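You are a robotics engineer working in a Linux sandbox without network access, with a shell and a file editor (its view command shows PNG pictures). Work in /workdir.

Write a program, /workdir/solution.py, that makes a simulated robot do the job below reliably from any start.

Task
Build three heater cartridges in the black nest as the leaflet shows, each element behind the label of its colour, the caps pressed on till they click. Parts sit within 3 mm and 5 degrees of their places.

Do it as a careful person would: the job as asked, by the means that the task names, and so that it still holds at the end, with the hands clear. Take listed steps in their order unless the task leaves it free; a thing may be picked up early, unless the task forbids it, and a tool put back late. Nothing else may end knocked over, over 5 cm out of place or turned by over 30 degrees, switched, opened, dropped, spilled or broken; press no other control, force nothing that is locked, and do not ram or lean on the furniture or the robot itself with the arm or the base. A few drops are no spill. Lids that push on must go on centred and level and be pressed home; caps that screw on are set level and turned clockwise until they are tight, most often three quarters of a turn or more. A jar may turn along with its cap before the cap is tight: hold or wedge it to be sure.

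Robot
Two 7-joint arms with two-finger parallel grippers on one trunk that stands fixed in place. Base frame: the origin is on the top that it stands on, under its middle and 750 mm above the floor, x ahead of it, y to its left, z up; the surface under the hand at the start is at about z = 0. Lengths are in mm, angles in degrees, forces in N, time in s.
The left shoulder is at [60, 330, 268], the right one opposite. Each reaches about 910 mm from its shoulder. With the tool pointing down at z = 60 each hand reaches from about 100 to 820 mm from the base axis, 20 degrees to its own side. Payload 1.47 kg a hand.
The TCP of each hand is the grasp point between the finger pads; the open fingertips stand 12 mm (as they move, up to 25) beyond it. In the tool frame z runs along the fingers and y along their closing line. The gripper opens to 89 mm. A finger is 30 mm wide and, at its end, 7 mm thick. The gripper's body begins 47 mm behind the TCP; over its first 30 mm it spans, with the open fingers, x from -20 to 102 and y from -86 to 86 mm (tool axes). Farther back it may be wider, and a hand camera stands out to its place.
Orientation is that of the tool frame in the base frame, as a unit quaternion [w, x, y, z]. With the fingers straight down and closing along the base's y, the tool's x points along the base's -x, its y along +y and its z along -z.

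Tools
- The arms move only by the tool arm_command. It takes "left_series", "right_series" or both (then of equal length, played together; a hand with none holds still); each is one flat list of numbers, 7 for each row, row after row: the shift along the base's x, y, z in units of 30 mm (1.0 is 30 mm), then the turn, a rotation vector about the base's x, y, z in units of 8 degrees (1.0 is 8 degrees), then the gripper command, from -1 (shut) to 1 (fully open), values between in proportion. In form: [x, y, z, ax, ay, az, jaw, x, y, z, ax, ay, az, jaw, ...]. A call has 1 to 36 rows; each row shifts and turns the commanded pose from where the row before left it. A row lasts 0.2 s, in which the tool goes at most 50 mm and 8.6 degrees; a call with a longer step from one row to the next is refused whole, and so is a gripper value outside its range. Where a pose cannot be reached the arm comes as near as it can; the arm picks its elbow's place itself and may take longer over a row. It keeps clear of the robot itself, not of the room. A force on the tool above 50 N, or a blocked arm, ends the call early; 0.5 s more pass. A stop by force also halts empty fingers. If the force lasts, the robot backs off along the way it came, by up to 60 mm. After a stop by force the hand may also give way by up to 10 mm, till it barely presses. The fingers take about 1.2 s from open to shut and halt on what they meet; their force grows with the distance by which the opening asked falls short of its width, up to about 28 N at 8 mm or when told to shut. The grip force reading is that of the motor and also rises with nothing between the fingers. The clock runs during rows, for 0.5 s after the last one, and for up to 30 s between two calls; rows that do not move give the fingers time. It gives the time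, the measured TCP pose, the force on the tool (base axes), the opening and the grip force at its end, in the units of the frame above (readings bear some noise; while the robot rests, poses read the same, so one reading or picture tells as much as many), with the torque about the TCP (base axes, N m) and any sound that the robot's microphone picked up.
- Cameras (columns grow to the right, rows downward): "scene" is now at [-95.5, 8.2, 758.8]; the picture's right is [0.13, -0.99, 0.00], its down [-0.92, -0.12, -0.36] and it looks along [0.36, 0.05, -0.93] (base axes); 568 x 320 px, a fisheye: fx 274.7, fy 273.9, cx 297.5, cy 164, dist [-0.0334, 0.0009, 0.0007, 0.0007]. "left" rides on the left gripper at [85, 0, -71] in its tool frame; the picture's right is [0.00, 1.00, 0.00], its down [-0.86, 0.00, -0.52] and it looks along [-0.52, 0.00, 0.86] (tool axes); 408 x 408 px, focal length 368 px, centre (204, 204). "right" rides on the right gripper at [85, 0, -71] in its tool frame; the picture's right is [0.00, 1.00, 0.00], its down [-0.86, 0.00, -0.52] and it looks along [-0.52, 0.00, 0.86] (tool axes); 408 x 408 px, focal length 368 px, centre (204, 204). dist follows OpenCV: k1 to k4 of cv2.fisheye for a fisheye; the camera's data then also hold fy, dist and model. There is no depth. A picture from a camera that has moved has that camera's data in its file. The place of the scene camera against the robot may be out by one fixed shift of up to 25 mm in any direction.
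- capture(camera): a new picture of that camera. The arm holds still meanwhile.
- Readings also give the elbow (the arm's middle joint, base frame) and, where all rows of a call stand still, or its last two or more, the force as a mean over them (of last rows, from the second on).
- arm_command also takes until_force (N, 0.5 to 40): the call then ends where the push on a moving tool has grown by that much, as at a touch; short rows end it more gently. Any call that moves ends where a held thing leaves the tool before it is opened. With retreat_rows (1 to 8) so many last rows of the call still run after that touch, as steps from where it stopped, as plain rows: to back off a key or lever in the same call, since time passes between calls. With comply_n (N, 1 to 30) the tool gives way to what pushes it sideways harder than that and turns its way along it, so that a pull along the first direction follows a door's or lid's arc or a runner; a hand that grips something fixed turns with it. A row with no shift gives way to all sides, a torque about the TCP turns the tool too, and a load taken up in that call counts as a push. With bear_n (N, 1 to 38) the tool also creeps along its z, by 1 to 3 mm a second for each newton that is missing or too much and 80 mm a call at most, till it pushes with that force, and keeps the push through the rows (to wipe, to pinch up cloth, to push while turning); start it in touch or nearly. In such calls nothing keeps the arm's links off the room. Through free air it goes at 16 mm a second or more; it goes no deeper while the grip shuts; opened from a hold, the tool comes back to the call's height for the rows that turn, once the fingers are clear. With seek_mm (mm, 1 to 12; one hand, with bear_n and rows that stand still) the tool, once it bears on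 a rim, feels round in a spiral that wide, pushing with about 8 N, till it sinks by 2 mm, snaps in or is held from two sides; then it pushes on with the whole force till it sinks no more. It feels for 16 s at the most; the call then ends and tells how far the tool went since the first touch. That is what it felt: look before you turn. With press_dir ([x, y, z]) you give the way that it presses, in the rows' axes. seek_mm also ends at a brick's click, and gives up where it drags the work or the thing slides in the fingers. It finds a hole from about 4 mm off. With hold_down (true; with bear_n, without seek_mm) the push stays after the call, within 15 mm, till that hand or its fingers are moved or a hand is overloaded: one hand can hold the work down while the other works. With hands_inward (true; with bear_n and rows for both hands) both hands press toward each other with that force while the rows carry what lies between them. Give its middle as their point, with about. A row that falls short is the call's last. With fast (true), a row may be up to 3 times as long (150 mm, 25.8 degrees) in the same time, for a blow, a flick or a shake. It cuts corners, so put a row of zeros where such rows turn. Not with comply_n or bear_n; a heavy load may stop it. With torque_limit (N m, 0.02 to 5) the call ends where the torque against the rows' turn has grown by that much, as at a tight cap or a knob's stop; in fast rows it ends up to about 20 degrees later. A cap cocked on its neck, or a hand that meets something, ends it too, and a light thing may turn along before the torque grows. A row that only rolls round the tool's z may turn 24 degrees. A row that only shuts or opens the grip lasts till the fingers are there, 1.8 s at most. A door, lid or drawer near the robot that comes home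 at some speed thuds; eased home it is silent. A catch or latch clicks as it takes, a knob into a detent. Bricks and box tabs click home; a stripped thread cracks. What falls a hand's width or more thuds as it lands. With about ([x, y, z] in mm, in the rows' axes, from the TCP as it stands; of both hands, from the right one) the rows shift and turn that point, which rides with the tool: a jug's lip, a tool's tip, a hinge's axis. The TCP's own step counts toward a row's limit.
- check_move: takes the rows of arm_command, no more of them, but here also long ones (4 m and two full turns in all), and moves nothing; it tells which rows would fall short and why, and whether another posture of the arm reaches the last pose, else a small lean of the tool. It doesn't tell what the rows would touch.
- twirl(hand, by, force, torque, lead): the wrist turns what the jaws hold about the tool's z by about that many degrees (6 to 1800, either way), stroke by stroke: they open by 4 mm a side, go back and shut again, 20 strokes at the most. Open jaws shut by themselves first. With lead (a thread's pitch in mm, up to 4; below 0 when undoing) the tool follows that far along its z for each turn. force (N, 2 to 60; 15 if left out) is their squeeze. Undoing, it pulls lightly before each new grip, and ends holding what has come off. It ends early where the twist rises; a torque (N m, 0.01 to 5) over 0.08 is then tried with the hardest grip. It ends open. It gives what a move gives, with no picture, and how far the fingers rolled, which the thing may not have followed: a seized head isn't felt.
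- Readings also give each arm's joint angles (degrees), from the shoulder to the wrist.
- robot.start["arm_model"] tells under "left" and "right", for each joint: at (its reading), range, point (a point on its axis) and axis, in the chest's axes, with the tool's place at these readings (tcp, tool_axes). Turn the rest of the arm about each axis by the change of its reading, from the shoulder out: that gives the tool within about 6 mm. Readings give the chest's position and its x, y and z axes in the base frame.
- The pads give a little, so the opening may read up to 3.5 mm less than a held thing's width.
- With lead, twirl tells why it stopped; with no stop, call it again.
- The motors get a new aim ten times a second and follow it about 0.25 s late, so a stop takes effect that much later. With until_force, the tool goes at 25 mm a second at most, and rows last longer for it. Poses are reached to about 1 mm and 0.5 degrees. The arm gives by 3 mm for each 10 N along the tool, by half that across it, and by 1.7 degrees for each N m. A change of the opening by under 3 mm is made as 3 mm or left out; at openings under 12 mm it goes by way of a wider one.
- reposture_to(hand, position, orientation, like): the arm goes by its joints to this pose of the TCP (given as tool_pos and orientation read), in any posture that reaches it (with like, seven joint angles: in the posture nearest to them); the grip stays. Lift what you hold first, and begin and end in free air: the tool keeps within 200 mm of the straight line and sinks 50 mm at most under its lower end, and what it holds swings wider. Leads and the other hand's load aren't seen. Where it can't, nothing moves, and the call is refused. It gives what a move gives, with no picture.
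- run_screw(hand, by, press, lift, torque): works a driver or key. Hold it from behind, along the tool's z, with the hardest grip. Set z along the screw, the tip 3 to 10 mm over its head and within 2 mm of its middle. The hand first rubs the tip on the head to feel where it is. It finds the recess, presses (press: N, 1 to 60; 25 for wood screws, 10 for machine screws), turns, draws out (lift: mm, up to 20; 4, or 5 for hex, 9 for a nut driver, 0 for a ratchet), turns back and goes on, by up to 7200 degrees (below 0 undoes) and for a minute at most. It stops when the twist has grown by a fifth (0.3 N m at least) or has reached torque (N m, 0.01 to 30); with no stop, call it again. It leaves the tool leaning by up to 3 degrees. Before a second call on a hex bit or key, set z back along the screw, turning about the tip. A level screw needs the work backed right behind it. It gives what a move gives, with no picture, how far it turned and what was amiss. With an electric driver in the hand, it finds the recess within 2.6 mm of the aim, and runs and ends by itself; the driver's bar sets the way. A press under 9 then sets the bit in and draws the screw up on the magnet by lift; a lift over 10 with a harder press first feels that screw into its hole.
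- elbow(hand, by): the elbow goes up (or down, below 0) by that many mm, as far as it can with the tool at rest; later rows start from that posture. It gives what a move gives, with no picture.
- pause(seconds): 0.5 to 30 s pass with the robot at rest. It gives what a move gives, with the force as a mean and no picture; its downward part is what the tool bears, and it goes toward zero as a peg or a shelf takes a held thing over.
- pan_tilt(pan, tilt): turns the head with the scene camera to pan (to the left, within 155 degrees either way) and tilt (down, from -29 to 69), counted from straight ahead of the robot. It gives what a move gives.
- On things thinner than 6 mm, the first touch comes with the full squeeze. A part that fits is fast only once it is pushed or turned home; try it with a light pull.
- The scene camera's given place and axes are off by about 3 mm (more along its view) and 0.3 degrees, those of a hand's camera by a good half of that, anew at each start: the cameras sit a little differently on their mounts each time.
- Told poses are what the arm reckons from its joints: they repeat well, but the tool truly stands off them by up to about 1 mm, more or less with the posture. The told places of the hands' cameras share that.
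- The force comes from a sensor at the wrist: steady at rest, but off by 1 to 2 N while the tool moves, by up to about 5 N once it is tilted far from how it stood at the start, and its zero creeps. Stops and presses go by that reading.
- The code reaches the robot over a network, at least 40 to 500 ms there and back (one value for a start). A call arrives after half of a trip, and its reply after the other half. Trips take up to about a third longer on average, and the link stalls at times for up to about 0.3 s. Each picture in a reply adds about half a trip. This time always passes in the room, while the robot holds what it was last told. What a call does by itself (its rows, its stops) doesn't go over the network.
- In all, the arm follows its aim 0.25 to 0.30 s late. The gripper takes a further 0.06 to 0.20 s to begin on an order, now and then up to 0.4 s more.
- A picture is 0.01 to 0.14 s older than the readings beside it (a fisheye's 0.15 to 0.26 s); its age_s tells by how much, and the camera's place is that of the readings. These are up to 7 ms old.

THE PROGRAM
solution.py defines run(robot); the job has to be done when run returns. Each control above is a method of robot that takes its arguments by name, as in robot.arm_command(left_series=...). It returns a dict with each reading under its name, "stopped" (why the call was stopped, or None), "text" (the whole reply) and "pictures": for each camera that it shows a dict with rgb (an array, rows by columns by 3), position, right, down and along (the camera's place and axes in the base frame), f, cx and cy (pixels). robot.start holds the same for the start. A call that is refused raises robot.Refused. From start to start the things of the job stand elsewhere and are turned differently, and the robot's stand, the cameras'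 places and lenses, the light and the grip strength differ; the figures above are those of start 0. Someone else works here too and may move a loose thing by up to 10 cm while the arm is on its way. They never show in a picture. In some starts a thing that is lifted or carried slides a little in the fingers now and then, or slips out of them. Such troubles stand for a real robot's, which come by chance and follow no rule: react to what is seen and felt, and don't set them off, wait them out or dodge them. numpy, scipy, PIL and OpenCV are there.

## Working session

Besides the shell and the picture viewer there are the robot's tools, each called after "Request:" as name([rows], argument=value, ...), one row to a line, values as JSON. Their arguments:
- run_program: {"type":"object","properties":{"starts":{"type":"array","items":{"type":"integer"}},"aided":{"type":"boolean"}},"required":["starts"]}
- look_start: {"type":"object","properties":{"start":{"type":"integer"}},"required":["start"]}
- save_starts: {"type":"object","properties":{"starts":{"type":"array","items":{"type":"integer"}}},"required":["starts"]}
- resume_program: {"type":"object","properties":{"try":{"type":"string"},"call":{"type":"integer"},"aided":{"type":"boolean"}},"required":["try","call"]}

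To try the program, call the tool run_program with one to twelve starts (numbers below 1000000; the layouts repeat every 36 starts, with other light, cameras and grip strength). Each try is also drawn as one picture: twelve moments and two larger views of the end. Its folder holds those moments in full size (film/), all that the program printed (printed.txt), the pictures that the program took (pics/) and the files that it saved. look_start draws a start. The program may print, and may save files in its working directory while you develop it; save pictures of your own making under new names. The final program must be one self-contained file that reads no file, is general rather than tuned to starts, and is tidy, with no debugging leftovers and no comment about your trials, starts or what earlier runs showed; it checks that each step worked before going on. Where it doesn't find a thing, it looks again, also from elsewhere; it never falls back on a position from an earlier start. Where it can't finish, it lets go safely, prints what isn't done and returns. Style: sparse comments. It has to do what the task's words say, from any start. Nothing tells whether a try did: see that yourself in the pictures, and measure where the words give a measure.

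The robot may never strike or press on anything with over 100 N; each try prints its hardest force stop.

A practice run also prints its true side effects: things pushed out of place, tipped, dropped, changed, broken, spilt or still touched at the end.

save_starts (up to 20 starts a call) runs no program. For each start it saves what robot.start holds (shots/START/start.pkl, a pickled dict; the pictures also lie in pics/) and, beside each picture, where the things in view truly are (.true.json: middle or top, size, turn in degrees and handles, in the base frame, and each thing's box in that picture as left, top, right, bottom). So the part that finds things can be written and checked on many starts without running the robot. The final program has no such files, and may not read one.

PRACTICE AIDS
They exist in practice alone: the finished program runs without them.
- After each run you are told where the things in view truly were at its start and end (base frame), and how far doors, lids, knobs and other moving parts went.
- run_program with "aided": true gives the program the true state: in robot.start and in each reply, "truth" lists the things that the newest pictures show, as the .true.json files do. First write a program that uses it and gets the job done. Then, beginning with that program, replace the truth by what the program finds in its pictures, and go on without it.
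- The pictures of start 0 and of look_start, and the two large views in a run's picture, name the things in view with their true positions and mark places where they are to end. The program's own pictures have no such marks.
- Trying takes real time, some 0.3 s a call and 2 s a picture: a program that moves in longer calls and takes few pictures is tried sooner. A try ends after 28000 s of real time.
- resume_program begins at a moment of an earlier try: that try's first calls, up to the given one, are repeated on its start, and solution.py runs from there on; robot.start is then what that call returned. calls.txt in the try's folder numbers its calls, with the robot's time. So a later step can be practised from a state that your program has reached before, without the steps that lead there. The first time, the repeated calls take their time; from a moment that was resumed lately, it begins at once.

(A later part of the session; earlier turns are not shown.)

Request:
run_program(starts=[342,343,344,345,346,347,348,349,350,351,352,353])

```text
start 342: the program ran to its end; ended at 676 s after 400 calls; force stops 0; side effects: none; picture: runs/029_start342/film.png
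truly, at the start (base frame, mm): cartridge barrel middle [122.0, 209.0, 26.0], turned 110.0 degrees; red heater element middle [236.0, 129.0, 33.0], turned -100.0 degrees; wick tube middle [294.0, -358.0, 20.0], turned -130.0 degrees; cartridge barrel middle [374.0, 98.0, 26.0], turned 10.0 degrees; yellow heater element middle [354.0, 181.0, 33.0], turned -71.0 degrees; wick tube middle [197.0, -320.0, 20.0], turned 50.0 degrees; silicone seal middle [447.0, -459.0, 4.0], turned 42.0 degrees; cartridge barrel middle [405.0, 23.0, 26.0], turned -70.0 degrees; blue heater element middle [202.0, 64.0, 33.0], turned 175.0 degrees; wick tube middle [449.0, -194.0, 20.0], turned -176.0 degrees; end cap middle [446.0, -370.0, 8.0], turned -116.0 degrees; leaflet middle [604.0, -131.0, 133.0], turned -85.0 degrees; stock carton middle [647.0, -600.0, 50.0], turned -87.0 degrees
truly, at the end (base frame, mm): cartridge barrel middle [297.0, -142.0, 32.0], turned 153.0 degrees; cartridge barrel middle [297.0, -17.0, 32.0], turned -9.0 degrees; yellow heater element middle [297.0, -80.0, 43.0], turned -105.0 degrees; cartridge barrel middle [297.0, -80.0, 32.0], turned -89.0 degrees; blue heater element middle [298.0, -141.0, 43.0], turned 171.0 degrees; end cap middle [297.0, -17.0, 59.0], turned -12.0 degrees; end cap middle [297.0, -80.0, 59.0], turned 71.0 degrees; end cap middle [297.0, -142.0, 59.0], turned -42.0 degrees; leaflet middle [604.0, -131.0, 133.0], turned -85.0 degrees
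All three cartridges are built.

start 343: the program ran to its end; ended at 681 s after 396 calls; force stops 0; side effects: none; picture: runs/029_start343/film.png
truly, at the start (base frame, mm): cartridge barrel middle [130.0, -116.0, 26.0], turned 83.0 degrees; red heater element middle [253.0, 188.0, 33.0], turned -116.0 degrees; wick tube middle [338.0, -246.0, 20.0], turned -116.0 degrees; cartridge barrel middle [378.0, 52.0, 26.0], turned -73.0 degrees; yellow heater element middle [368.0, 318.0, 33.0], turned -2.0 degrees; wick tube middle [388.0, 132.0, 20.0], turned 34.0 degrees; silicone seal middle [328.0, 20.0, 4.0], turned 174.0 degrees; cartridge barrel middle [115.0, 139.0, 26.0], turned 60.0 degrees; blue heater element middle [328.0, 262.0, 33.0], turned 72.0 degrees; wick tube middle [255.0, -402.0, 20.0], turned -44.0 degrees; silicone seal middle [393.0, -91.0, 4.0], turned 127.0 degrees; end cap middle [232.0, -186.0, 8.0], turned -93.0 degrees; end cap middle [201.0, -299.0, 8.0], turned -61.0 degrees; end cap middle [346.0, -188.0, 8.0], turned -109.0 degrees; leaflet middle [547.0, -101.0, 133.0], turned -89.0 degrees
truly, at the end (base frame, mm): red heater element middle [247.0, 83.0, 43.0], turned -116.0 degrees; silicone seal middle [247.0, 83.0, 59.0], turned -16.0 degrees; cartridge barrel middle [247.0, 20.0, 32.0], turned -37.0 degrees; yellow heater element middle [247.0, 20.0, 43.0], turned -8.0 degrees; wick tube middle [248.0, 83.0, 35.0], turned 32.0 degrees; cartridge barrel middle [247.0, 82.0, 32.0], turned 82.0 degrees; end cap middle [247.0, -42.0, 59.0], turned -76.0 degrees; end cap middle [247.0, 82.0, 59.0], turned -11.0 degrees; end cap middle [247.0, 20.0, 59.0], turned -76.0 degrees; stock carton middle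 [597.0, -500.0, 50.0], turned -87.0 degrees; leaflet middle [547.0, -101.0, 133.0], turned -89.0 degrees
The barrel has slid in the fingers and is taken afresh.
All three cartridges are built.

start 344: the program ran to its end; ended at 588 s after 370 calls; force stops 0; side effects: none; picture: runs/029_start344/film.png
truly, at the start (base frame, mm): cartridge barrel middle [373.0, 108.0, 26.0], turned -8.0 degrees; red heater element middle [396.0, 209.0, 33.0], turned 123.0 degrees; wick tube middle [435.0, -107.0, 20.0], turned 141.0 degrees; silicone seal middle [157.0, -33.0, 4.0], turned -50.0 degrees; cartridge barrel middle [307.0, 426.0, 26.0], turned 180.0 degrees; yellow heater element middle [312.0, 168.0, 33.0], turned 44.0 degrees; wick tube middle [244.0, 82.0, 20.0], turned -100.0 degrees; cartridge barrel middle [74.0, 123.0, 26.0], turned -171.0 degrees; blue heater element middle [328.0, 353.0, 33.0], turned -166.0 degrees; wick tube middle [185.0, -225.0, 20.0], turned 73.0 degrees; silicone seal middle [311.0, -396.0, 4.0], turned -41.0 degrees; end cap middle [162.0, -295.0, 8.0], turned 4.0 degrees; end cap middle [435.0, -221.0, 8.0], turned -109.0 degrees; end cap middle [346.0, -167.0, 8.0], turned -54.0 degrees; leaflet middle [587.0, 26.0, 133.0], turned -85.0 degrees
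truly, at the end (base frame, mm): cartridge barrel middle [297.0, 20.0, 32.0], turned -26.0 degrees; red heater element middle [298.0, 83.0, 43.0], turned 113.0 degrees; cartridge barrel middle [297.0, 82.0, 32.0], turned 119.0 degrees; yellow heater element middle [298.0, 21.0, 43.0], turned 24.0 degrees; wick tube middle [298.0, 83.0, 35.0], turned -74.0 degrees; silicone seal middle [298.0, 83.0, 59.0], turned 75.0 degrees; wick tube middle [297.0, 21.0, 35.0], turned 85.0 degrees; end cap middle [297.0, 82.0, 59.0], turned 46.0 degrees; end cap middle [297.0, 20.0, 59.0], turned -55.0 degrees; end cap middle [297.0, -42.0, 59.0], turned -33.0 degrees; stock carton middle [647.0, -500.0, 50.0], turned -87.0 degrees
All three cartridges are built.

start 345: the program ran to its end; ended at 753 s after 453 calls; force stops 0; side effects: none; picture: runs/029_start345/film.png
truly, at the start (base frame, mm): cartridge barrel middle [333.0, 206.0, 26.0], turned 72.0 degrees; red heater element middle [137.0, 237.0, 33.0], turned -58.0 degrees; wick tube middle [410.0, -101.0, 20.0], turned -155.0 degrees; silicone seal middle [100.0, 54.0, 4.0], turned 79.0 degrees; cartridge barrel middle [-22.0, 150.0, 26.0], turned 53.0 degrees; yellow heater element middle [392.0, 273.0, 33.0], turned -88.0 degrees; wick tube middle [51.0, 95.0, 20.0], turned -3.0 degrees; blue heater element middle [204.0, 306.0, 33.0], turned 38.0 degrees; wick tube middle [113.0, -151.0, 20.0], turned 87.0 degrees; silicone seal middle [118.0, -65.0, 4.0], turned -39.0 degrees; end cap middle [63.0, -194.0, 8.0], turned -84.0 degrees; end cap middle [203.0, -118.0, 8.0], turned -101.0 degrees; end cap middle [305.0, -290.0, 8.0], turned 72.0 degrees; leaflet middle [552.0, 80.0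, 133.0], turned -86.0 degrees
truly, at the end (base frame, mm): cartridge barrel middle [247.0, 132.0, 32.0], turned 52.0 degrees; red heater element middle [247.0, 131.0, 43.0], turned -56.0 degrees; wick tube middle [248.0, 9.0, 35.0], turned -133.0 degrees; silicone seal middle [247.0, 131.0, 59.0], turned 50.0 degrees; cartridge barrel middle [247.0, 8.0, 32.0], turned 130.0 degrees; yellow heater element middle [247.0, 71.0, 43.0], turned -118.0 degrees; wick tube middle [247.0, 131.0, 35.0], turned 18.0 degrees; silicone seal middle [248.0, 71.0, 59.0], turned -31.0 degrees; cartridge barrel middle [247.0, 70.0, 32.0], turned 111.0 degrees; blue heater element middle [247.0, 9.0, 43.0], turned -14.0 degrees; end cap middle [247.0, 132.0, 59.0], turned -149.0 degrees; end cap middle [247.0, 70.0, 59.0], turned -93.0 degrees; end cap middle [247.0, 8.0, 59.0], turned 123.0 degrees; stock carton middle [597.0, -450.0, 50.0], turned -87.0 degrees
All three cartridges are built.

start 346: the program ran to its end; ended at 657 s after 389 calls; force stops 0; side effects: none; picture: runs/029_start346/film.png
truly, at the start (base frame, mm): cartridge barrel middle [196.0, 267.0, 26.0], turned 180.0 degrees; red heater element middle [415.0, 73.0, 33.0], turned -48.0 degrees; wick tube middle [359.0, -216.0, 20.0], turned -178.0 degrees; silicone seal middle [387.0, -341.0, 4.0], turned -156.0 degrees; cartridge barrel middle [105.0, 101.0, 26.0], turned 57.0 degrees; yellow heater element middle [444.0, 149.0, 33.0], turned -105.0 degrees; wick tube middle [143.0, -238.0, 20.0], turned -41.0 degrees; cartridge barrel middle [408.0, -55.0, 26.0], turned -4.0 degrees; blue heater element middle [308.0, 197.0, 33.0], turned -101.0 degrees; wick tube middle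 [375.0, -151.0, 20.0], turned -89.0 degrees; silicone seal middle [290.0, -282.0, 4.0], turned 48.0 degrees; end cap middle [403.0, -287.0, 8.0], turned -88.0 degrees; end cap middle [465.0, -370.0, 8.0], turned -115.0 degrees; leaflet middle [602.0, -101.0, 133.0], turned -87.0 degrees; stock carton middle [647.0, -600.0, 50.0], turned -87.0 degrees
truly, at the end (base frame, mm): cartridge barrel middle [297.0, -142.0, 32.0], turned 110.0 degrees; red heater element middle [296.0, -19.0, 43.0], turned -69.0 degrees; cartridge barrel middle [296.0, -18.0, 32.0], turned 82.0 degrees; yellow heater element middle [297.0, -80.0, 43.0], turned -140.0 degrees; cartridge barrel middle [297.0, -80.0, 32.0], turned -16.0 degrees; blue heater element middle [298.0, -142.0, 43.0], turned -136.0 degrees; wick tube middle [296.0, -81.0, 35.0], turned -75.0 degrees; end cap middle [296.0, -18.0, 59.0], turned 7.0 degrees; end cap middle [297.0, -142.0, 59.0], turned -58.0 degrees; end cap middle [297.0, -80.0, 59.0], turned -63.0 degrees; leaflet middle [602.0, -101.0, 133.0], turned -87.0 degrees
All three cartridges are built.

start 347: the program ran to its end; ended at 622 s after 360 calls; force stops 0; side effects: none; picture: runs/029_start347/film.png
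truly, at the start (base frame, mm): cartridge barrel middle [433.0, 342.0, 26.0], turned -97.0 degrees; red heater element middle [367.0, 182.0, 33.0], turned -119.0 degrees; wick tube middle [366.0, -64.0, 20.0], turned -165.0 degrees; silicone seal middle [415.0, -55.0, 4.0], turned 12.0 degrees; cartridge barrel middle [257.0, -167.0, 26.0], turned -177.0 degrees; yellow heater element middle [287.0, 340.0, 33.0], turned -116.0 degrees; wick tube middle [393.0, 5.0, 20.0], turned -64.0 degrees; silicone seal middle [432.0, -354.0, 4.0], turned 58.0 degrees; cartridge barrel middle [180.0, 34.0, 26.0], turned 38.0 degrees; blue heater element middle [313.0, 201.0, 33.0], turned 42.0 degrees; wick tube middle [98.0, -125.0, 20.0], turned 123.0 degrees; silicone seal middle [420.0, 79.0, 4.0], turned 141.0 degrees; end cap middle [210.0, -316.0, 8.0], turned -66.0 degrees; end cap middle [364.0, -231.0, 8.0], turned -31.0 degrees; end cap middle [463.0, -268.0, 8.0], turned -123.0 degrees; leaflet middle [631.0, 67.0, 133.0], turned -89.0 degrees
truly, at the end (base frame, mm): cartridge barrel middle [297.0, 20.0, 32.0], turned -151.0 degrees; red heater element middle [297.0, 82.0, 43.0], turned -140.0 degrees; wick tube middle [298.0, 20.0, 35.0], turned -175.0 degrees; cartridge barrel middle [297.0, -42.0, 32.0], turned -171.0 degrees; yellow heater element middle [298.0, 21.0, 43.0], turned -169.0 degrees; wick tube middle [297.0, 82.0, 35.0], turned -60.0 degrees; cartridge barrel middle [297.0, 82.0, 32.0], turned 59.0 degrees; blue heater element middle [297.0, -42.0, 43.0], turned 18.0 degrees; wick tube middle [297.0, -42.0, 35.0], turned 102.0 degrees; end cap middle [297.0, 82.0, 59.0], turned -14.0 degrees; end cap middle [297.0, -42.0, 59.0], turned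 0.0 degrees; end cap middle [297.0, 20.0, 59.0], turned -76.0 degrees; stock carton middle [647.0, -500.0, 50.0], turned -87.0 degrees
All three cartridges are built.

start 348: the program ran to its end; ended at 757 s after 387 calls; force stops 0; side effects: none; picture: runs/029_start348/film.png
truly, at the start (base frame, mm): cartridge barrel middle [174.0, 53.0, 26.0], turned -103.0 degrees; red heater element middle [256.0, 126.0, 33.0], turned -120.0 degrees; wick tube middle [205.0, -168.0, 20.0], turned -30.0 degrees; cartridge barrel middle [96.0, 12.0, 26.0], turned 149.0 degrees; yellow heater element middle [316.0, 241.0, 33.0], turned 136.0 degrees; wick tube middle [405.0, 5.0, 20.0], turned -3.0 degrees; silicone seal middle [448.0, -296.0, 4.0], turned 114.0 degrees; cartridge barrel middle [376.0, 347.0, 26.0], turned -25.0 degrees; blue heater element middle [199.0, 262.0, 33.0], turned -25.0 degrees; wick tube middle [233.0, 26.0, 20.0], turned -29.0 degrees; silicone seal middle [512.0, -343.0, 4.0], turned -64.0 degrees; end cap middle [305.0, -249.0, 8.0], turned -107.0 degrees; end cap middle [404.0, -236.0, 8.0], turned -94.0 degrees; end cap middle [284.0, -322.0, 8.0], turned -71.0 degrees; leaflet middle [575.0, -25.0, 133.0], turned -83.0 degrees; stock carton middle [647.0, -550.0, 50.0], turned -87.0 degrees
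truly, at the end (base frame, mm): cartridge barrel middle [297.0, -30.0, 32.0], turned -90.0 degrees; cartridge barrel middle [297.0, -92.0, 32.0], turned 157.0 degrees; yellow heater element middle [298.0, -30.0, 43.0], turned 102.0 degrees; wick tube middle [297.0, -30.0, 35.0], turned -23.0 degrees; blue heater element middle [297.0, -92.0, 43.0], turned -59.0 degrees; wick tube middle [298.0, -92.0, 35.0], turned -29.0 degrees; end cap middle [297.0, -30.0, 59.0], turned -74.0 degrees; end cap middle [297.0, 33.0, 59.0], turned 7.0 degrees; end cap middle [297.0, -92.0, 59.0], turned -28.0 degrees; stock carton middle [647.0, -550.0, 50.0], turned -87.0 degrees
The cap has slid in the fingers and is taken afresh.
All three cartridges are built.

start 349: the program ran to its end; ended at 849 s after 431 calls; force stops 0; side effects: none; picture: runs/029_start349/film.png
truly, at the start (base frame, mm): cartridge barrel middle [341.0, 306.0, 26.0], turned -37.0 degrees; red heater element middle [237.0, 146.0, 33.0], turned -78.0 degrees; wick tube middle [31.0, -215.0, 20.0], turned 7.0 degrees; silicone seal middle [102.0, -128.0, 4.0], turned 87.0 degrees; cartridge barrel middle [408.0, 193.0, 26.0], turned -127.0 degrees; yellow heater element middle [327.0, 173.0, 33.0], turned -118.0 degrees; wick tube middle [344.0, -42.0, 20.0], turned 146.0 degrees; silicone seal middle [111.0, -2.0, 4.0], turned -96.0 degrees; cartridge barrel middle [203.0, 249.0, 26.0], turned -161.0 degrees; blue heater element middle [123.0, 143.0, 33.0], turned -45.0 degrees; wick tube middle [277.0, -202.0, 20.0], turned 44.0 degrees; silicone seal middle [406.0, -173.0, 4.0], turned -164.0 degrees; end cap middle [229.0, -266.0, 8.0], turned -64.0 degrees; end cap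 middle [245.0, -381.0, 8.0], turned 158.0 degrees; end cap middle [362.0, -356.0, 8.0], turned 55.0 degrees; leaflet middle [565.0, -8.0, 133.0], turned -91.0 degrees
truly, at the end (base frame, mm): cartridge barrel middle [247.0, 32.0, 32.0], turned -85.0 degrees; red heater element middle [248.0, 32.0, 43.0], turned -98.0 degrees; wick tube middle [248.0, 32.0, 35.0], turned -40.0 degrees; silicone seal middle [247.0, -30.0, 59.0], turned 71.0 degrees; cartridge barrel middle [247.0, -29.0, 32.0], turned -162.0 degrees; yellow heater element middle [247.0, -30.0, 43.0], turned -136.0 degrees; wick tube middle [247.0, -30.0, 35.0], turned 164.0 degrees; silicone seal middle [248.0, 32.0, 59.0], turned -81.0 degrees; end cap middle [247.0, 32.0, 59.0], turned -22.0 degrees; end cap middle [247.0, -29.0, 59.0], turned -130.0 degrees; end cap middle [247.0, -93.0, 59.0], turned 111.0 degrees; stock carton middle [597.0, -550.0, 50.0], turned -87.0 degrees
All three cartridges are built.

start 350: the program ran to its end; ended at 818 s after 399 calls; force stops 0; side effects: none; picture: runs/029_start350/film.png
truly, at the start (base frame, mm): cartridge barrel middle [405.0, 37.0, 26.0], turned -64.0 degrees; red heater element middle [339.0, 135.0, 33.0], turned -27.0 degrees; wick tube middle [371.0, -304.0, 20.0], turned -133.0 degrees; silicone seal middle [84.0, -68.0, 4.0], turned -43.0 degrees; cartridge barrel middle [317.0, 76.0, 26.0], turned -5.0 degrees; yellow heater element middle [393.0, 238.0, 33.0], turned -92.0 degrees; wick tube middle [242.0, -92.0, 20.0], turned 131.0 degrees; cartridge barrel middle [209.0, 190.0, 26.0], turned -12.0 degrees; blue heater element middle [137.0, 192.0, 33.0], turned -89.0 degrees; wick tube middle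 [249.0, -242.0, 20.0], turned -177.0 degrees; end cap middle [219.0, -305.0, 8.0], turned -79.0 degrees; end cap middle [287.0, -392.0, 8.0], turned -53.0 degrees; end cap middle [305.0, -279.0, 8.0], turned -89.0 degrees; leaflet middle [586.0, -60.0, 133.0], turned -92.0 degrees; stock carton middle [647.0, -600.0, 50.0], turned -87.0 degrees
truly, at the end (base frame, mm): cartridge barrel middle [297.0, -80.0, 32.0], turned -86.0 degrees; red heater element middle [297.0, -18.0, 43.0], turned -49.0 degrees; cartridge barrel middle [298.0, -18.0, 32.0], turned -14.0 degrees; yellow heater element middle [297.0, -81.0, 43.0], turned -139.0 degrees; wick tube middle [298.0, -18.0, 35.0], turned 128.0 degrees; silicone seal middle [298.0, -18.0, 59.0], turned 131.0 degrees; cartridge barrel middle [298.0, -142.0, 32.0], turned -34.0 degrees; wick tube middle [297.0, -80.0, 35.0], turned -170.0 degrees; end cap middle [298.0, -18.0, 59.0], turned -35.0 degrees; end cap middle [298.0, -142.0, 59.0], turned 1.0 degrees; end cap middle [297.0, -80.0, 59.0], turned -54.0 degrees
All three cartridges are built.

start 351: the program ran to its end; ended at 710 s after 391 calls; force stops 0; side effects: none; picture: runs/029_start351/film.png
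truly, at the start (base frame, mm): cartridge barrel middle [166.0, -90.0, 26.0], turned 134.0 degrees; red heater element middle [170.0, 313.0, 33.0], turned -141.0 degrees; wick tube middle [12.0, -160.0, 20.0], turned -133.0 degrees; silicone seal middle [163.0, 154.0, 4.0], turned -96.0 degrees; cartridge barrel middle [274.0, 272.0, 26.0], turned -123.0 degrees; yellow heater element middle [406.0, 263.0, 33.0], turned -106.0 degrees; wick tube middle [324.0, -103.0, 20.0], turned 51.0 degrees; cartridge barrel middle [342.0, 201.0, 26.0], turned -127.0 degrees; blue heater element middle [308.0, 351.0, 33.0], turned 144.0 degrees; wick tube middle [421.0, 173.0, 20.0], turned -154.0 degrees; silicone seal middle [411.0, 60.0, 4.0], turned -173.0 degrees; end cap middle [250.0, -159.0, 8.0], turned -96.0 degrees; end cap middle [444.0, -120.0, 8.0], turned -119.0 degrees; end cap middle [312.0, -316.0, 8.0], turned -112.0 degrees; leaflet middle [580.0, 164.0, 133.0], turned -85.0 degrees
truly, at the end (base frame, mm): red heater element middle [297.0, 132.0, 43.0], turned -171.0 degrees; silicone seal middle [297.0, 131.0, 59.0], turned -82.0 degrees; cartridge barrel middle [297.0, 132.0, 32.0], turned -145.0 degrees; yellow heater element middle [297.0, 71.0, 43.0], turned -144.0 degrees; cartridge barrel middle [297.0, 70.0, 32.0], turned -153.0 degrees; wick tube middle [297.0, 132.0, 35.0], turned -175.0 degrees; silicone seal middle [298.0, 71.0, 59.0], turned -178.0 degrees; end cap middle [297.0, 70.0, 59.0], turned -78.0 degrees; end cap middle [297.0, 132.0, 59.0], turned -69.0 degrees; end cap middle [297.0, 8.0, 59.0], turned -61.0 degrees; stock carton middle [647.0, -450.0, 50.0], turned -87.0 degrees
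All three cartridges are built.

start 352: the program ran to its end; ended at 672 s after 450 calls; force stops 0; side effects: none; picture: runs/029_start352/film.png
truly, at the start (base frame, mm): cartridge barrel middle [109.0, 69.0, 26.0], turned 164.0 degrees; red heater element middle [173.0, 230.0, 33.0], turned 177.0 degrees; wick tube middle [109.0, -253.0, 20.0], turned -55.0 degrees; silicone seal middle [210.0, -143.0, 4.0], turned -164.0 degrees; cartridge barrel middle [348.0, 213.0, 26.0], turned -9.0 degrees; yellow heater element middle [221.0, 354.0, 33.0], turned -50.0 degrees; wick tube middle [374.0, 85.0, 20.0], turned 14.0 degrees; silicone seal middle [192.0, -203.0, 4.0], turned 5.0 degrees; cartridge barrel middle [326.0, -31.0, 26.0], turned 180.0 degrees; blue heater element middle [239.0, 269.0, 33.0], turned -95.0 degrees; end cap middle [248.0, -217.0, 8.0], turned -125.0 degrees; end cap middle [330.0, -209.0, 8.0], turned -76.0 degrees; end cap middle [236.0, -304.0, 8.0], turned -98.0 degrees; stock carton middle [597.0, -500.0, 50.0], turned -87.0 degrees; leaflet middle [565.0, -7.0, 133.0], turned -88.0 degrees
truly, at the end (base frame, mm): cartridge barrel middle [247.0, -42.0, 32.0], turned -180.0 degrees; red heater element middle [247.0, 83.0, 43.0], turned 168.0 degrees; cartridge barrel middle [247.0, 82.0, 32.0], turned -40.0 degrees; yellow heater element middle [248.0, 20.0, 43.0], turned -117.0 degrees; wick tube middle [247.0, 82.0, 35.0], turned -21.0 degrees; cartridge barrel middle [247.0, 20.0, 32.0], turned 173.0 degrees; blue heater element middle [247.0, -42.0, 43.0], turned -139.0 degrees; wick tube middle [247.0, 20.0, 35.0], turned -58.0 degrees; end cap middle [247.0, -42.0, 59.0], turned -99.0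 degrees; end cap middle [247.0, 20.0, 59.0], turned -39.0 degrees; end cap middle [247.0, 82.0, 59.0], turned -40.0 degrees; stock carton middle [597.0, -500.0, 50.0], turned -87.0 degrees
All three cartridges are built.

start 353: the program ran to its end; ended at 651 s after 412 calls; force stops 0; side effects: none; picture: runs/029_start353/film.png
truly, at the start (base frame, mm): cartridge barrel middle [447.0, 131.0, 26.0], turned -14.0 degrees; red heater element middle [237.0, 286.0, 33.0], turned 124.0 degrees; wick tube middle [404.0, -252.0, 20.0], turned -112.0 degrees; silicone seal middle [514.0, -242.0, 4.0], turned 1.0 degrees; cartridge barrel middle [184.0, 102.0, 26.0], turned -167.0 degrees; yellow heater element middle [422.0, 259.0, 33.0], turned -114.0 degrees; wick tube middle [182.0, -196.0, 20.0], turned -52.0 degrees; silicone seal middle [186.0, -150.0, 4.0], turned 1.0 degrees; cartridge barrel middle [158.0, 411.0, 26.0], turned -37.0 degrees; blue heater element middle [147.0, 226.0, 33.0], turned 16.0 degrees; wick tube middle [403.0, -33.0, 20.0], turned 160.0 degrees; silicone seal middle [386.0, 71.0, 4.0], turned 81.0 degrees; end cap middle [197.0, -260.0, 8.0], turned -66.0 degrees; end cap middle [276.0, -285.0, 8.0], turned -67.0 degrees; end cap middle [244.0, -127.0, 8.0], turned -130.0 degrees; leaflet middle [594.0, 53.0, 133.0], turned -87.0 degrees
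truly, at the end (base frame, mm): cartridge barrel middle [297.0, 69.0, 32.0], turned 38.0 degrees; red heater element middle [298.0, 133.0, 43.0], turned 99.0 degrees; wick tube middle [297.0, 8.0, 35.0], turned -79.0 degrees; cartridge barrel middle [298.0, 132.0, 32.0], turned -145.0 degrees; yellow heater element middle [297.0, 70.0, 43.0], turned -153.0 degrees; wick tube middle [297.0, 70.0, 35.0], turned -32.0 degrees; silicone seal middle [297.0, 69.0, 59.0], turned 25.0 degrees; cartridge barrel middle [297.0, 9.0, 32.0], turned -130.0 degrees; blue heater element middle [297.0, 9.0, 43.0], turned 15.0 degrees; wick tube middle [298.0, 132.0, 35.0], turned 155.0 degrees; silicone seal middle [298.0, 132.0, 59.0], turned 80.0 degrees; end cap middle [298.0, 132.0, 59.0], turned -30.0 degrees; end cap middle [297.0, 9.0, 59.0], turned -24.0 degrees; end cap middle [297.0, 69.0, 59.0], turned -119.0 degrees; stock carton middle [647.0, -450.0, 50.0], turned -87.0 degrees
All three cartridges are built.
```

Request:
run_program(starts=[354,355,356,357,358,359,360,361,362,363,364,365])

```text
start 354: the program ran to its end; ended at 658 s after 413 calls; force stops 0; side effects: none; picture: runs/030_start354/film.png
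truly, at the start (base frame, mm): cartridge barrel middle [397.0, -75.0, 26.0], turned 172.0 degrees; red heater element middle [351.0, 129.0, 33.0], turned -59.0 degrees; wick tube middle [422.0, -143.0, 20.0], turned 25.0 degrees; silicone seal middle [325.0, -275.0, 4.0], turned -70.0 degrees; cartridge barrel middle [36.0, 202.0, 26.0], turned 156.0 degrees; yellow heater element middle [446.0, 168.0, 33.0], turned -66.0 degrees; wick tube middle [216.0, 20.0, 20.0], turned 88.0 degrees; silicone seal middle [258.0, -320.0, 4.0], turned 163.0 degrees; cartridge barrel middle [359.0, 348.0, 26.0], turned -39.0 degrees; blue heater element middle [221.0, 212.0, 33.0], turned 29.0 degrees; wick tube middle [380.0, 20.0, 20.0], turned 144.0 degrees; silicone seal middle [376.0, -146.0, 4.0], turned 7.0 degrees; end cap middle [228.0, -225.0, 8.0], turned -65.0 degrees; end cap middle [202.0, -389.0, 8.0], turned 55.0 degrees; end cap middle [399.0, -370.0, 8.0], turned -84.0 degrees; leaflet middle [610.0, -35.0, 133.0], turned -91.0 degrees
truly, at the end (base frame, mm): cartridge barrel middle [297.0, -30.0, 32.0], turned 166.0 degrees; red heater element middle [298.0, 31.0, 43.0], turned -76.0 degrees; cartridge barrel middle [298.0, -92.0, 32.0], turned 167.0 degrees; yellow heater element middle [297.0, -30.0, 43.0], turned -99.0 degrees; wick tube middle [297.0, 32.0, 35.0], turned 103.0 degrees; cartridge barrel middle [297.0, 32.0, 32.0], turned -94.0 degrees; blue heater element middle [297.0, -92.0, 43.0], turned 5.0 degrees; wick tube middle [297.0, -30.0, 35.0], turned 156.0 degrees; end cap middle [297.0, -30.0, 59.0], turned -46.0 degrees; end cap middle [297.0, 32.0, 59.0], turned 135.0 degrees; end cap middle [298.0, -92.0, 59.0], turned -32.0 degrees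; stock carton middle [647.0, -550.0, 50.0], turned -87.0 degrees
The barrel is not where it was seen.
All three cartridges are built.

start 355: the program ran to its end; ended at 736 s after 439 calls; force stops 0; side effects: none; picture: runs/030_start355/film.png
truly, at the start (base frame, mm): cartridge barrel middle [87.0, 116.0, 26.0], turned 75.0 degrees; red heater element middle [171.0, 404.0, 33.0], turned 135.0 degrees; wick tube middle [307.0, -287.0, 20.0], turned 12.0 degrees; silicone seal middle [70.0, -58.0, 4.0], turned -118.0 degrees; yellow heater element middle [313.0, 358.0, 33.0], turned -35.0 degrees; wick tube middle [312.0, -26.0, 20.0], turned -76.0 degrees; silicone seal middle [80.0, 57.0, 4.0], turned 145.0 degrees; cartridge barrel middle [253.0, 470.0, 26.0], turned 4.0 degrees; blue heater element middle [259.0, 274.0, 33.0], turned -89.0 degrees; wick tube middle [224.0, -80.0, 20.0], turned -177.0 degrees; silicone seal middle [432.0, 110.0, 4.0], turned 37.0 degrees; end cap middle [149.0, -246.0, 8.0], turned -104.0 degrees; end cap middle [237.0, -132.0, 8.0], turned 169.0 degrees; end cap middle [264.0, -204.0, 8.0], turned -75.0 degrees; leaflet middle [579.0, 79.0, 133.0], turned -89.0 degrees; stock carton middle [597.0, -400.0, 50.0], turned -87.0 degrees
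truly, at the end (base frame, mm): cartridge barrel middle [247.0, 120.0, 32.0], turned 119.0 degrees; red heater element middle [248.0, 182.0, 43.0], turned 65.0 degrees; yellow heater element middle [247.0, 120.0, 43.0], turned -81.0 degrees; wick tube middle [247.0, 182.0, 35.0], turned -53.0 degrees; silicone seal middle [247.0, 120.0, 59.0], turned 78.0 degrees; cartridge barrel middle [248.0, 182.0, 32.0], turned -71.0 degrees; wick tube middle [248.0, 120.0, 35.0], turned -171.0 degrees; silicone seal middle [248.0, 182.0, 59.0], turned 80.0 degrees; end cap middle [247.0, 120.0, 59.0], turned -80.0 degrees; end cap middle [248.0, 182.0, 59.0], turned -161.0 degrees; end cap middle [247.0, 58.0, 59.0], turned -43.0 degrees; stock carton middle [597.0, -400.0, 50.0], turned -87.0 degrees
All three cartridges are built.

start 356: the program ran to its end; ended at 718 s after 408 calls; force stops 0; side effects: none; picture: runs/030_start356/film.png
truly, at the start (base frame, mm): cartridge barrel middle [374.0, 264.0, 26.0], turned 35.0 degrees; red heater element middle [405.0, 339.0, 33.0], turned -121.0 degrees; wick tube middle [348.0, 85.0, 20.0], turned -68.0 degrees; silicone seal middle [469.0, 109.0, 4.0], turned 47.0 degrees; wick tube middle [126.0, 42.0, 20.0], turned 74.0 degrees; silicone seal middle [459.0, 52.0, 4.0], turned -179.0 degrees; cartridge barrel middle [523.0, 333.0, 26.0], turned 80.0 degrees; blue heater element middle [177.0, 317.0, 33.0], turned -133.0 degrees; wick tube middle [187.0, 10.0, 20.0], turned -12.0 degrees; silicone seal middle [564.0, -198.0, 4.0], turned -87.0 degrees; end cap middle [148.0, -190.0, 8.0], turned 178.0 degrees; end cap middle [275.0, -160.0, 8.0], turned -165.0 degrees; end cap middle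 [291.0, -72.0, 8.0], turned -124.0 degrees; leaflet middle [613.0, 75.0, 133.0], turned -86.0 degrees
truly, at the end (base frame, mm): cartridge barrel middle [297.0, 182.0, 32.0], turned 13.0 degrees; red heater element middle [297.0, 182.0, 43.0], turned -165.0 degrees; wick tube middle [297.0, 59.0, 35.0], turned -76.0 degrees; silicone seal middle [297.0, 182.0, 59.0], turned 88.0 degrees; cartridge barrel middle [297.0, 58.0, 32.0], turned 10.0 degrees; yellow heater element middle [297.0, 120.0, 43.0], turned -89.0 degrees; wick tube middle [297.0, 120.0, 35.0], turned 122.0 degrees; silicone seal middle [297.0, 120.0, 59.0], turned -157.0 degrees; cartridge barrel middle [297.0, 120.0, 32.0], turned 43.0 degrees; blue heater element middle [297.0, 59.0, 43.0], turned -164.0 degrees; end cap middle [297.0, 182.0, 59.0], turned -170.0 degrees; end cap middle [297.0, 58.0, 59.0], turned -146.0 degrees; end cap middle [297.0, 120.0, 59.0], turned -108.0 degrees; stock carton middle [647.0, -400.0, 50.0], turned -87.0 degrees
The seal has slipped out of the fingers.
The cap has slid in the fingers and is taken afresh.
All three cartridges are built.

start 357: the program ran to its end; ended at 690 s after 406 calls; force stops 0; side effects: none; picture: runs/030_start357/film.png
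truly, at the start (base frame, mm): cartridge barrel middle [390.0, 101.0, 26.0], turned -126.0 degrees; red heater element middle [327.0, 380.0, 33.0], turned -105.0 degrees; wick tube middle [202.0, 239.0, 20.0], turned -8.0 degrees; silicone seal middle [427.0, -55.0, 4.0], turned 78.0 degrees; cartridge barrel middle [471.0, 198.0, 26.0], turned 4.0 degrees; yellow heater element middle [347.0, 277.0, 33.0], turned -109.0 degrees; wick tube middle [343.0, -247.0, 20.0], turned 69.0 degrees; silicone seal middle [139.0, -280.0, 4.0], turned -16.0 degrees; cartridge barrel middle [242.0, -16.0, 26.0], turned 151.0 degrees; blue heater element middle [289.0, 308.0, 33.0], turned 17.0 degrees; wick tube middle [214.0, 106.0, 20.0], turned -42.0 degrees; silicone seal middle [421.0, 27.0, 4.0], turned -45.0 degrees; end cap middle [94.0, -157.0, 8.0], turned -83.0 degrees; end cap middle [233.0, -108.0, 8.0], turned -113.0 degrees; end cap middle [403.0, -217.0, 8.0], turned -96.0 degrees; leaflet middle [621.0, 36.0, 133.0], turned -89.0 degrees
truly, at the end (base frame, mm): cartridge barrel middle [297.0, 182.0, 32.0], turned -126.0 degrees; red heater element middle [297.0, 182.0, 43.0], turned -150.0 degrees; wick tube middle [297.0, 120.0, 35.0], turned 8.0 degrees; silicone seal middle [297.0, 121.0, 59.0], turned 16.0 degrees; cartridge barrel middle [297.0, 58.0, 32.0], turned -15.0 degrees; yellow heater element middle [296.0, 121.0, 43.0], turned -135.0 degrees; wick tube middle [297.0, 58.0, 35.0], turned 84.0 degrees; cartridge barrel middle [297.0, 120.0, 32.0], turned -135.0 degrees; blue heater element middle [297.0, 58.0, 43.0], turned -32.0 degrees; wick tube middle [298.0, 182.0, 35.0], turned -36.0 degrees; silicone seal middle [297.0, 183.0, 59.0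], turned -36.0 degrees; end cap middle [297.0, 182.0, 59.0], turned -103.0 degrees; end cap middle [297.0, 58.0, 59.0], turned -109.0 degrees; end cap middle [297.0, 120.0, 59.0], turned -52.0 degrees; stock carton middle [647.0, -400.0, 50.0], turned -87.0 degrees
The seal has slipped out of the fingers.
All three cartridges are built.

start 358: the program ran to its end; ended at 625 s after 373 calls; force stops 0; side effects: none; picture: runs/030_start358/film.png
truly, at the start (base frame, mm): cartridge barrel middle [185.0, 68.0, 26.0], turned -28.0 degrees; red heater element middle [296.0, 319.0, 33.0], turned -108.0 degrees; wick tube middle [354.0, 36.0, 20.0], turned -176.0 degrees; cartridge barrel middle [483.0, 343.0, 26.0], turned 5.0 degrees; yellow heater element middle [261.0, 181.0, 33.0], turned -94.0 degrees; wick tube middle [426.0, 31.0, 20.0], turned -157.0 degrees; silicone seal middle [135.0, -86.0, 4.0], turned 158.0 degrees; cartridge barrel middle [347.0, 227.0, 26.0], turned 151.0 degrees; blue heater element middle [354.0, 306.0, 33.0], turned -98.0 degrees; wick tube middle [148.0, -161.0, 20.0], turned -55.0 degrees; silicone seal middle [232.0, -190.0, 4.0], turned 163.0 degrees; end cap middle [326.0, -244.0, 8.0], turned -68.0 degrees; end cap middle [214.0, -295.0, 8.0], turned -60.0 degrees; end cap middle [379.0, -338.0, 8.0], turned -76.0 degrees; leaflet middle [623.0, 101.0, 133.0], turned -90.0 degrees
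truly, at the end (base frame, mm): cartridge barrel middle [297.0, 82.0, 32.0], turned -8.0 degrees; red heater element middle [298.0, 82.0, 43.0], turned -151.0 degrees; wick tube middle [297.0, 19.0, 35.0], turned -157.0 degrees; cartridge barrel middle [297.0, -42.0, 32.0], turned -54.0 degrees; yellow heater element middle [297.0, 20.0, 43.0], turned -106.0 degrees; wick tube middle [297.0, 82.0, 35.0], turned -154.0 degrees; silicone seal middle [297.0, 20.0, 59.0], turned 143.0 degrees; cartridge barrel middle [297.0, 20.0, 32.0], turned 113.0 degrees; blue heater element middle [297.0, -42.0, 43.0], turned -154.0 degrees; end cap middle [297.0, -42.0, 59.0], turned -36.0 degrees; end cap middle [297.0, 82.0, 59.0], turned -13.0 degrees; end cap middle [297.0, 20.0, 59.0], turned -21.0 degrees; stock carton middle [647.0, -500.0, 50.0], turned -87.0 degrees
All three cartridges are built.

start 359: the program ran to its end; ended at 631 s after 399 calls; force stops 0; side effects: none; picture: runs/030_start359/film.png
truly, at the start (base frame, mm): cartridge barrel middle [463.0, 388.0, 26.0], turned -32.0 degrees; red heater element middle [351.0, 228.0, 33.0], turned -106.0 degrees; wick tube middle [182.0, -32.0, 20.0], turned 97.0 degrees; cartridge barrel middle [293.0, 244.0, 26.0], turned 163.0 degrees; yellow heater element middle [381.0, 318.0, 33.0], turned -149.0 degrees; wick tube middle [421.0, -326.0, 20.0], turned 163.0 degrees; silicone seal middle [367.0, 71.0, 4.0], turned -21.0 degrees; cartridge barrel middle [117.0, 140.0, 26.0], turned 117.0 degrees; blue heater element middle [209.0, 310.0, 33.0], turned -75.0 degrees; wick tube middle [355.0, -197.0, 20.0], turned -167.0 degrees; silicone seal middle [384.0, 137.0, 4.0], turned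 55.0 degrees; end cap middle [98.0, -204.0, 8.0], turned -101.0 degrees; end cap middle [266.0, -196.0, 8.0], turned 80.0 degrees; end cap middle [310.0, -265.0, 8.0], turned -100.0 degrees; leaflet middle [580.0, 104.0, 133.0], turned -103.0 degrees
truly, at the end (base frame, mm): cartridge barrel middle [297.0, 70.0, 32.0], turned -88.0 degrees; red heater element middle [297.0, 132.0, 43.0], turned -126.0 degrees; wick tube middle [297.0, 132.0, 35.0], turned 105.0 degrees; silicone seal middle [297.0, 132.0, 59.0], turned -83.0 degrees; cartridge barrel middle [297.0, 131.0, 32.0], turned 144.0 degrees; yellow heater element middle [298.0, 70.0, 43.0], turned 166.0 degrees; wick tube middle [298.0, 70.0, 35.0], turned -160.0 degrees; silicone seal middle [298.0, 71.0, 59.0], turned -14.0 degrees; end cap middle [297.0, 131.0, 59.0], turned -110.0 degrees; end cap middle [296.0, 8.0, 59.0], turned 102.0 degrees; end cap middle [297.0, 70.0, 59.0], turned -56.0 degrees; stock carton middle [647.0, -450.0, 50.0], turned -87.0 degrees
All three cartridges are built.

start 360: the program ran to its end; ended at 602 s after 371 calls; force stops 0; side effects: none; picture: runs/030_start360/film.png
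truly, at the start (base frame, mm): cartridge barrel middle [225.0, 56.0, 26.0], turned -167.0 degrees; red heater element middle [360.0, 68.0, 33.0], turned -92.0 degrees; wick tube middle [170.0, 29.0, 20.0], turned 40.0 degrees; silicone seal middle [195.0, -132.0, 4.0], turned 59.0 degrees; cartridge barrel middle [424.0, 140.0, 26.0], turned 142.0 degrees; yellow heater element middle [277.0, 219.0, 33.0], turned -115.0 degrees; wick tube middle [445.0, 14.0, 20.0], turned -176.0 degrees; silicone seal middle [390.0, -11.0, 4.0], turned 133.0 degrees; cartridge barrel middle [389.0, -255.0, 26.0], turned -82.0 degrees; blue heater element middle [152.0, 121.0, 33.0], turned 10.0 degrees; wick tube middle [47.0, -199.0, 20.0], turned 178.0 degrees; end cap middle [208.0, -295.0, 8.0], turned -76.0 degrees; end cap middle [310.0, -435.0, 8.0], turned -69.0 degrees; end cap middle [366.0, -351.0, 8.0], turned -162.0 degrees; leaflet middle [618.0, -71.0, 133.0], turned -87.0 degrees
truly, at the end (base frame, mm): cartridge barrel middle [297.0, -17.0, 32.0], turned -156.0 degrees; red heater element middle [297.0, -17.0, 43.0], turned -95.0 degrees; wick tube middle [297.0, -17.0, 35.0], turned 54.0 degrees; cartridge barrel middle [297.0, -80.0, 32.0], turned 112.0 degrees; yellow heater element middle [298.0, -80.0, 43.0], turned -148.0 degrees; wick tube middle [298.0, -80.0, 35.0], turned 164.0 degrees; silicone seal middle [297.0, -17.0, 59.0], turned 144.0 degrees; cartridge barrel middle [297.0, -142.0, 32.0], turned -58.0 degrees; blue heater element middle [298.0, -142.0, 43.0], turned 13.0 degrees; silicone seal middle [298.0, -80.0, 59.0], turned 28.0 degrees; end cap middle [297.0, -17.0, 59.0], turned -30.0 degrees; end cap middle [297.0, -142.0, 59.0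], turned -8.0 degrees; end cap middle [297.0, -80.0, 59.0], turned -112.0 degrees
All three cartridges are built.

start 361: the program ran to its end; ended at 635 s after 386 calls; force stops 0; side effects: none; picture: runs/030_start361/film.png
truly, at the start (base frame, mm): cartridge barrel middle [169.0, -48.0, 26.0], turned -105.0 degrees; red heater element middle [288.0, 205.0, 33.0], turned -68.0 degrees; silicone seal middle [276.0, -299.0, 4.0], turned 84.0 degrees; cartridge barrel middle [99.0, 62.0, 26.0], turned -148.0 degrees; yellow heater element middle [446.0, 260.0, 33.0], turned -85.0 degrees; wick tube middle [134.0, -108.0, 20.0], turned 14.0 degrees; silicone seal middle [469.0, -413.0, 4.0], turned 178.0 degrees; cartridge barrel middle [284.0, 370.0, 26.0], turned -169.0 degrees; blue heater element middle [153.0, 180.0, 33.0], turned -107.0 degrees; wick tube middle [217.0, 19.0, 20.0], turned -18.0 degrees; silicone seal middle [375.0, 21.0, 4.0], turned 116.0 degrees; end cap middle [199.0, -313.0, 8.0], turned -103.0 degrees; end cap middle [389.0, -269.0, 8.0], turned -53.0 degrees; end cap middle [280.0, -362.0, 8.0], turned -80.0 degrees; leaflet middle [612.0, -128.0, 133.0], turned -95.0 degrees; stock carton middle [647.0, -550.0, 50.0], turned -87.0 degrees
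truly, at the end (base frame, mm): cartridge barrel middle [297.0, -30.0, 32.0], turned -88.0 degrees; red heater element middle [297.0, 32.0, 43.0], turned -89.0 degrees; cartridge barrel middle [297.0, -92.0, 32.0], turned -128.0 degrees; cartridge barrel middle [297.0, 32.0, 32.0], turned 129.0 degrees; blue heater element middle [298.0, -92.0, 43.0], turned -111.0 degrees; wick tube middle [297.0, -30.0, 35.0], turned -40.0 degrees; silicone seal middle [297.0, -30.0, 59.0], turned 133.0 degrees; end cap middle [297.0, 32.0, 59.0], turned -52.0 degrees; end cap middle [297.0, -30.0, 59.0], turned -12.0 degrees; end cap middle [297.0, -92.0, 59.0], turned -26.0 degrees; leaflet middle [612.0, -128.0, 133.0], turned -95.0 degrees; stock carton middle [647.0, -550.0, 50.0], turned -87.0 degrees
All three cartridges are built.

start 362: the program ran to its end; ended at 636 s after 387 calls; force stops 0; side effects: none; picture: runs/030_start362/film.png
truly, at the start (base frame, mm): cartridge barrel middle [399.0, 476.0, 26.0], turned 72.0 degrees; wick tube middle [341.0, -8.0, 20.0], turned -126.0 degrees; silicone seal middle [247.0, -82.0, 4.0], turned -147.0 degrees; cartridge barrel middle [380.0, 200.0, 26.0], turned 41.0 degrees; yellow heater element middle [330.0, 271.0, 33.0], turned -120.0 degrees; wick tube middle [291.0, -153.0, 20.0], turned 11.0 degrees; cartridge barrel middle [149.0, 122.0, 26.0], turned 36.0 degrees; wick tube middle [262.0, 282.0, 20.0], turned -180.0 degrees; silicone seal middle [429.0, 77.0, 4.0], turned 153.0 degrees; end cap middle [99.0, -105.0, 8.0], turned -94.0 degrees; end cap middle [347.0, -98.0, 8.0], turned -76.0 degrees; end cap middle [345.0, -226.0, 8.0], turned -132.0 degrees; leaflet middle [579.0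, 48.0, 133.0], turned -87.0 degrees
truly, at the end (base frame, mm): cartridge barrel middle [297.0, 119.0, 32.0], turned 7.0 degrees; red heater element middle [297.0, 183.0, 43.0], turned -143.0 degrees; wick tube middle [298.0, 183.0, 35.0], turned -114.0 degrees; yellow heater element middle [298.0, 120.0, 43.0], turned -146.0 degrees; silicone seal middle [298.0, 182.0, 59.0], turned 152.0 degrees; cartridge barrel middle [298.0, 182.0, 32.0], turned 71.0 degrees; silicone seal middle [298.0, 119.0, 59.0], turned 176.0 degrees; end cap middle [298.0, 182.0, 59.0], turned -50.0 degrees; end cap middle [297.0, 119.0, 59.0], turned -53.0 degrees; end cap middle [297.0, 58.0, 59.0], turned -96.0 degrees; stock carton middle [647.0, -400.0, 50.0], turned -87.0 degrees
The cap has slipped out of the fingers.
All three cartridges are built.

start 363: the program ran to its end; ended at 686 s after 396 calls; force stops 0; side effects: none; picture: runs/030_start363/film.png
truly, at the start (base frame, mm): cartridge barrel middle [271.0, 149.0, 26.0], turned 72.0 degrees; red heater element middle [199.0, 116.0, 33.0], turned -43.0 degrees; wick tube middle [426.0, -457.0, 20.0], turned 12.0 degrees; cartridge barrel middle [336.0, 154.0, 26.0], turned 101.0 degrees; yellow heater element middle [454.0, 134.0, 33.0], turned -72.0 degrees; wick tube middle [450.0, -59.0, 20.0], turned 165.0 degrees; silicone seal middle [421.0, -312.0, 4.0], turned -45.0 degrees; cartridge barrel middle [199.0, -67.0, 26.0], turned -63.0 degrees; blue heater element middle [121.0, 186.0, 33.0], turned -83.0 degrees; wick tube middle [179.0, -264.0, 20.0], turned -141.0 degrees; silicone seal middle [337.0, -210.0, 4.0], turned 47.0 degrees; end cap middle [414.0, -256.0, 8.0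], turned -91.0 degrees; end cap middle [337.0, -352.0, 8.0], turned -92.0 degrees; leaflet middle [615.0, -78.0, 133.0], turned -93.0 degrees; stock carton middle [647.0, -550.0, 50.0], turned -87.0 degrees
truly, at the end (base frame, mm): cartridge barrel middle [297.0, 32.0, 32.0], turned 69.0 degrees; cartridge barrel middle [297.0, -30.0, 32.0], turned 77.0 degrees; cartridge barrel middle [297.0, -92.0, 32.0], turned -52.0 degrees; blue heater element middle [297.0, -92.0, 43.0], turned -75.0 degrees; end cap middle [297.0, 32.0, 59.0], turned -51.0 degrees; end cap middle [297.0, -30.0, 59.0], turned -82.0 degrees; end cap middle [297.0, -92.0, 59.0], turned -44.0 degrees; stock carton middle [647.0, -550.0, 50.0], turned -87.0 degrees
All three cartridges are built.

start 364: the program ran to its end; ended at 585 s after 383 calls; force stops 0; side effects: none; picture: runs/030_start364/film.png
truly, at the start (base frame, mm): cartridge barrel middle [361.0, 124.0, 26.0], turned 108.0 degrees; red heater element middle [445.0, 190.0, 33.0], turned 112.0 degrees; wick tube middle [391.0, 33.0, 20.0], turned 86.0 degrees; silicone seal middle [290.0, -281.0, 4.0], turned -43.0 degrees; cartridge barrel middle [219.0, 139.0, 26.0], turned -123.0 degrees; yellow heater element middle [315.0, 292.0, 33.0], turned -76.0 degrees; wick tube middle [280.0, -393.0, 20.0], turned -47.0 degrees; silicone seal middle [430.0, -70.0, 4.0], turned 19.0 degrees; cartridge barrel middle [446.0, 307.0, 26.0], turned 15.0 degrees; blue heater element middle [164.0, 265.0, 33.0], turned -44.0 degrees; wick tube middle [425.0, -192.0, 20.0], turned -43.0 degrees; silicone seal middle [416.0, 94.0, 4.0], turned -137.0 degrees; end cap middle [114.0, -202.0, 8.0], turned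 -60.0 degrees; end cap middle [188.0, -225.0, 8.0], turned -102.0 degrees; end cap middle [303.0, -335.0, 8.0], turned -82.0 degrees; leaflet middle [599.0, -91.0, 133.0], turned -91.0 degrees
truly, at the end (base frame, mm): cartridge barrel middle [297.0, -42.0, 32.0], turned 85.0 degrees; red heater element middle [298.0, 82.0, 43.0], turned 86.0 degrees; wick tube middle [297.0, 20.0, 35.0], turned 92.0 degrees; cartridge barrel middle [297.0, 82.0, 32.0], turned -118.0 degrees; cartridge barrel middle [297.0, 20.0, 32.0], turned -36.0 degrees; blue heater element middle [298.0, -42.0, 43.0], turned -72.0 degrees; end cap middle [297.0, 82.0, 59.0], turned -67.0 degrees; end cap middle [297.0, 20.0, 59.0], turned -55.0 degrees; end cap middle [297.0, -42.0, 59.0], turned -28.0 degrees; stock carton middle [647.0, -500.0, 50.0], turned -87.0 degrees; leaflet middle [599.0, -91.0, 133.0], turned -91.0 degrees
All three cartridges are built.

start 365: the program ran to its end; ended at 697 s after 381 calls; force stops 0; side effects: none; picture: runs/030_start365/film.png
truly, at the start (base frame, mm): cartridge barrel middle [237.0, -69.0, 26.0], turned 24.0 degrees; red heater element middle [239.0, 152.0, 33.0], turned -129.0 degrees; wick tube middle [286.0, -202.0, 20.0], turned 158.0 degrees; silicone seal middle [223.0, -10.0, 4.0], turned 40.0 degrees; cartridge barrel middle [396.0, 13.0, 26.0], turned -143.0 degrees; yellow heater element middle [447.0, 226.0, 33.0], turned -94.0 degrees; wick tube middle [337.0, -369.0, 20.0], turned -140.0 degrees; silicone seal middle [440.0, -404.0, 4.0], turned -18.0 degrees; cartridge barrel middle [286.0, 218.0, 26.0], turned -53.0 degrees; blue heater element middle [182.0, 326.0, 33.0], turned -153.0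 degrees; wick tube middle [86.0, -146.0, 20.0], turned 153.0 degrees; silicone seal middle [424.0, 129.0, 4.0], turned -30.0 degrees; end cap middle [234.0, -269.0, 8.0], turned -53.0 degrees; end cap middle [311.0, -273.0, 8.0], turned -112.0 degrees; end cap middle [486.0, -300.0, 8.0], turned -124.0 degrees; leaflet middle [622.0, 4.0, 133.0], turned -90.0 degrees
truly, at the end (base frame, mm): cartridge barrel middle [297.0, -41.0, 32.0], turned 46.0 degrees; red heater element middle [297.0, 82.0, 43.0], turned -120.0 degrees; silicone seal middle [297.0, 20.0, 59.0], turned 82.0 degrees; cartridge barrel middle [297.0, 20.0, 32.0], turned -153.0 degrees; yellow heater element middle [297.0, 20.0, 43.0], turned -135.0 degrees; wick tube middle [297.0, 20.0, 35.0], turned -80.0 degrees; silicone seal middle [296.0, -41.0, 59.0], turned 46.0 degrees; cartridge barrel middle [297.0, 82.0, 32.0], turned -61.0 degrees; blue heater element middle [296.0, -41.0, 43.0], turned 164.0 degrees; silicone seal middle [297.0, 82.0, 59.0], turned -46.0 degrees; end cap middle [297.0, 82.0, 59.0], turned -12.0 degrees; end cap middle [297.0, -41.0, 59.0], turned -75.0 degrees; end cap middle [297.0, 20.0, 59.0], turned -72.0 degrees; stock carton middle [647.0, -500.0, 50.0], turned -87.0 degrees
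All three cartridges are built.
```

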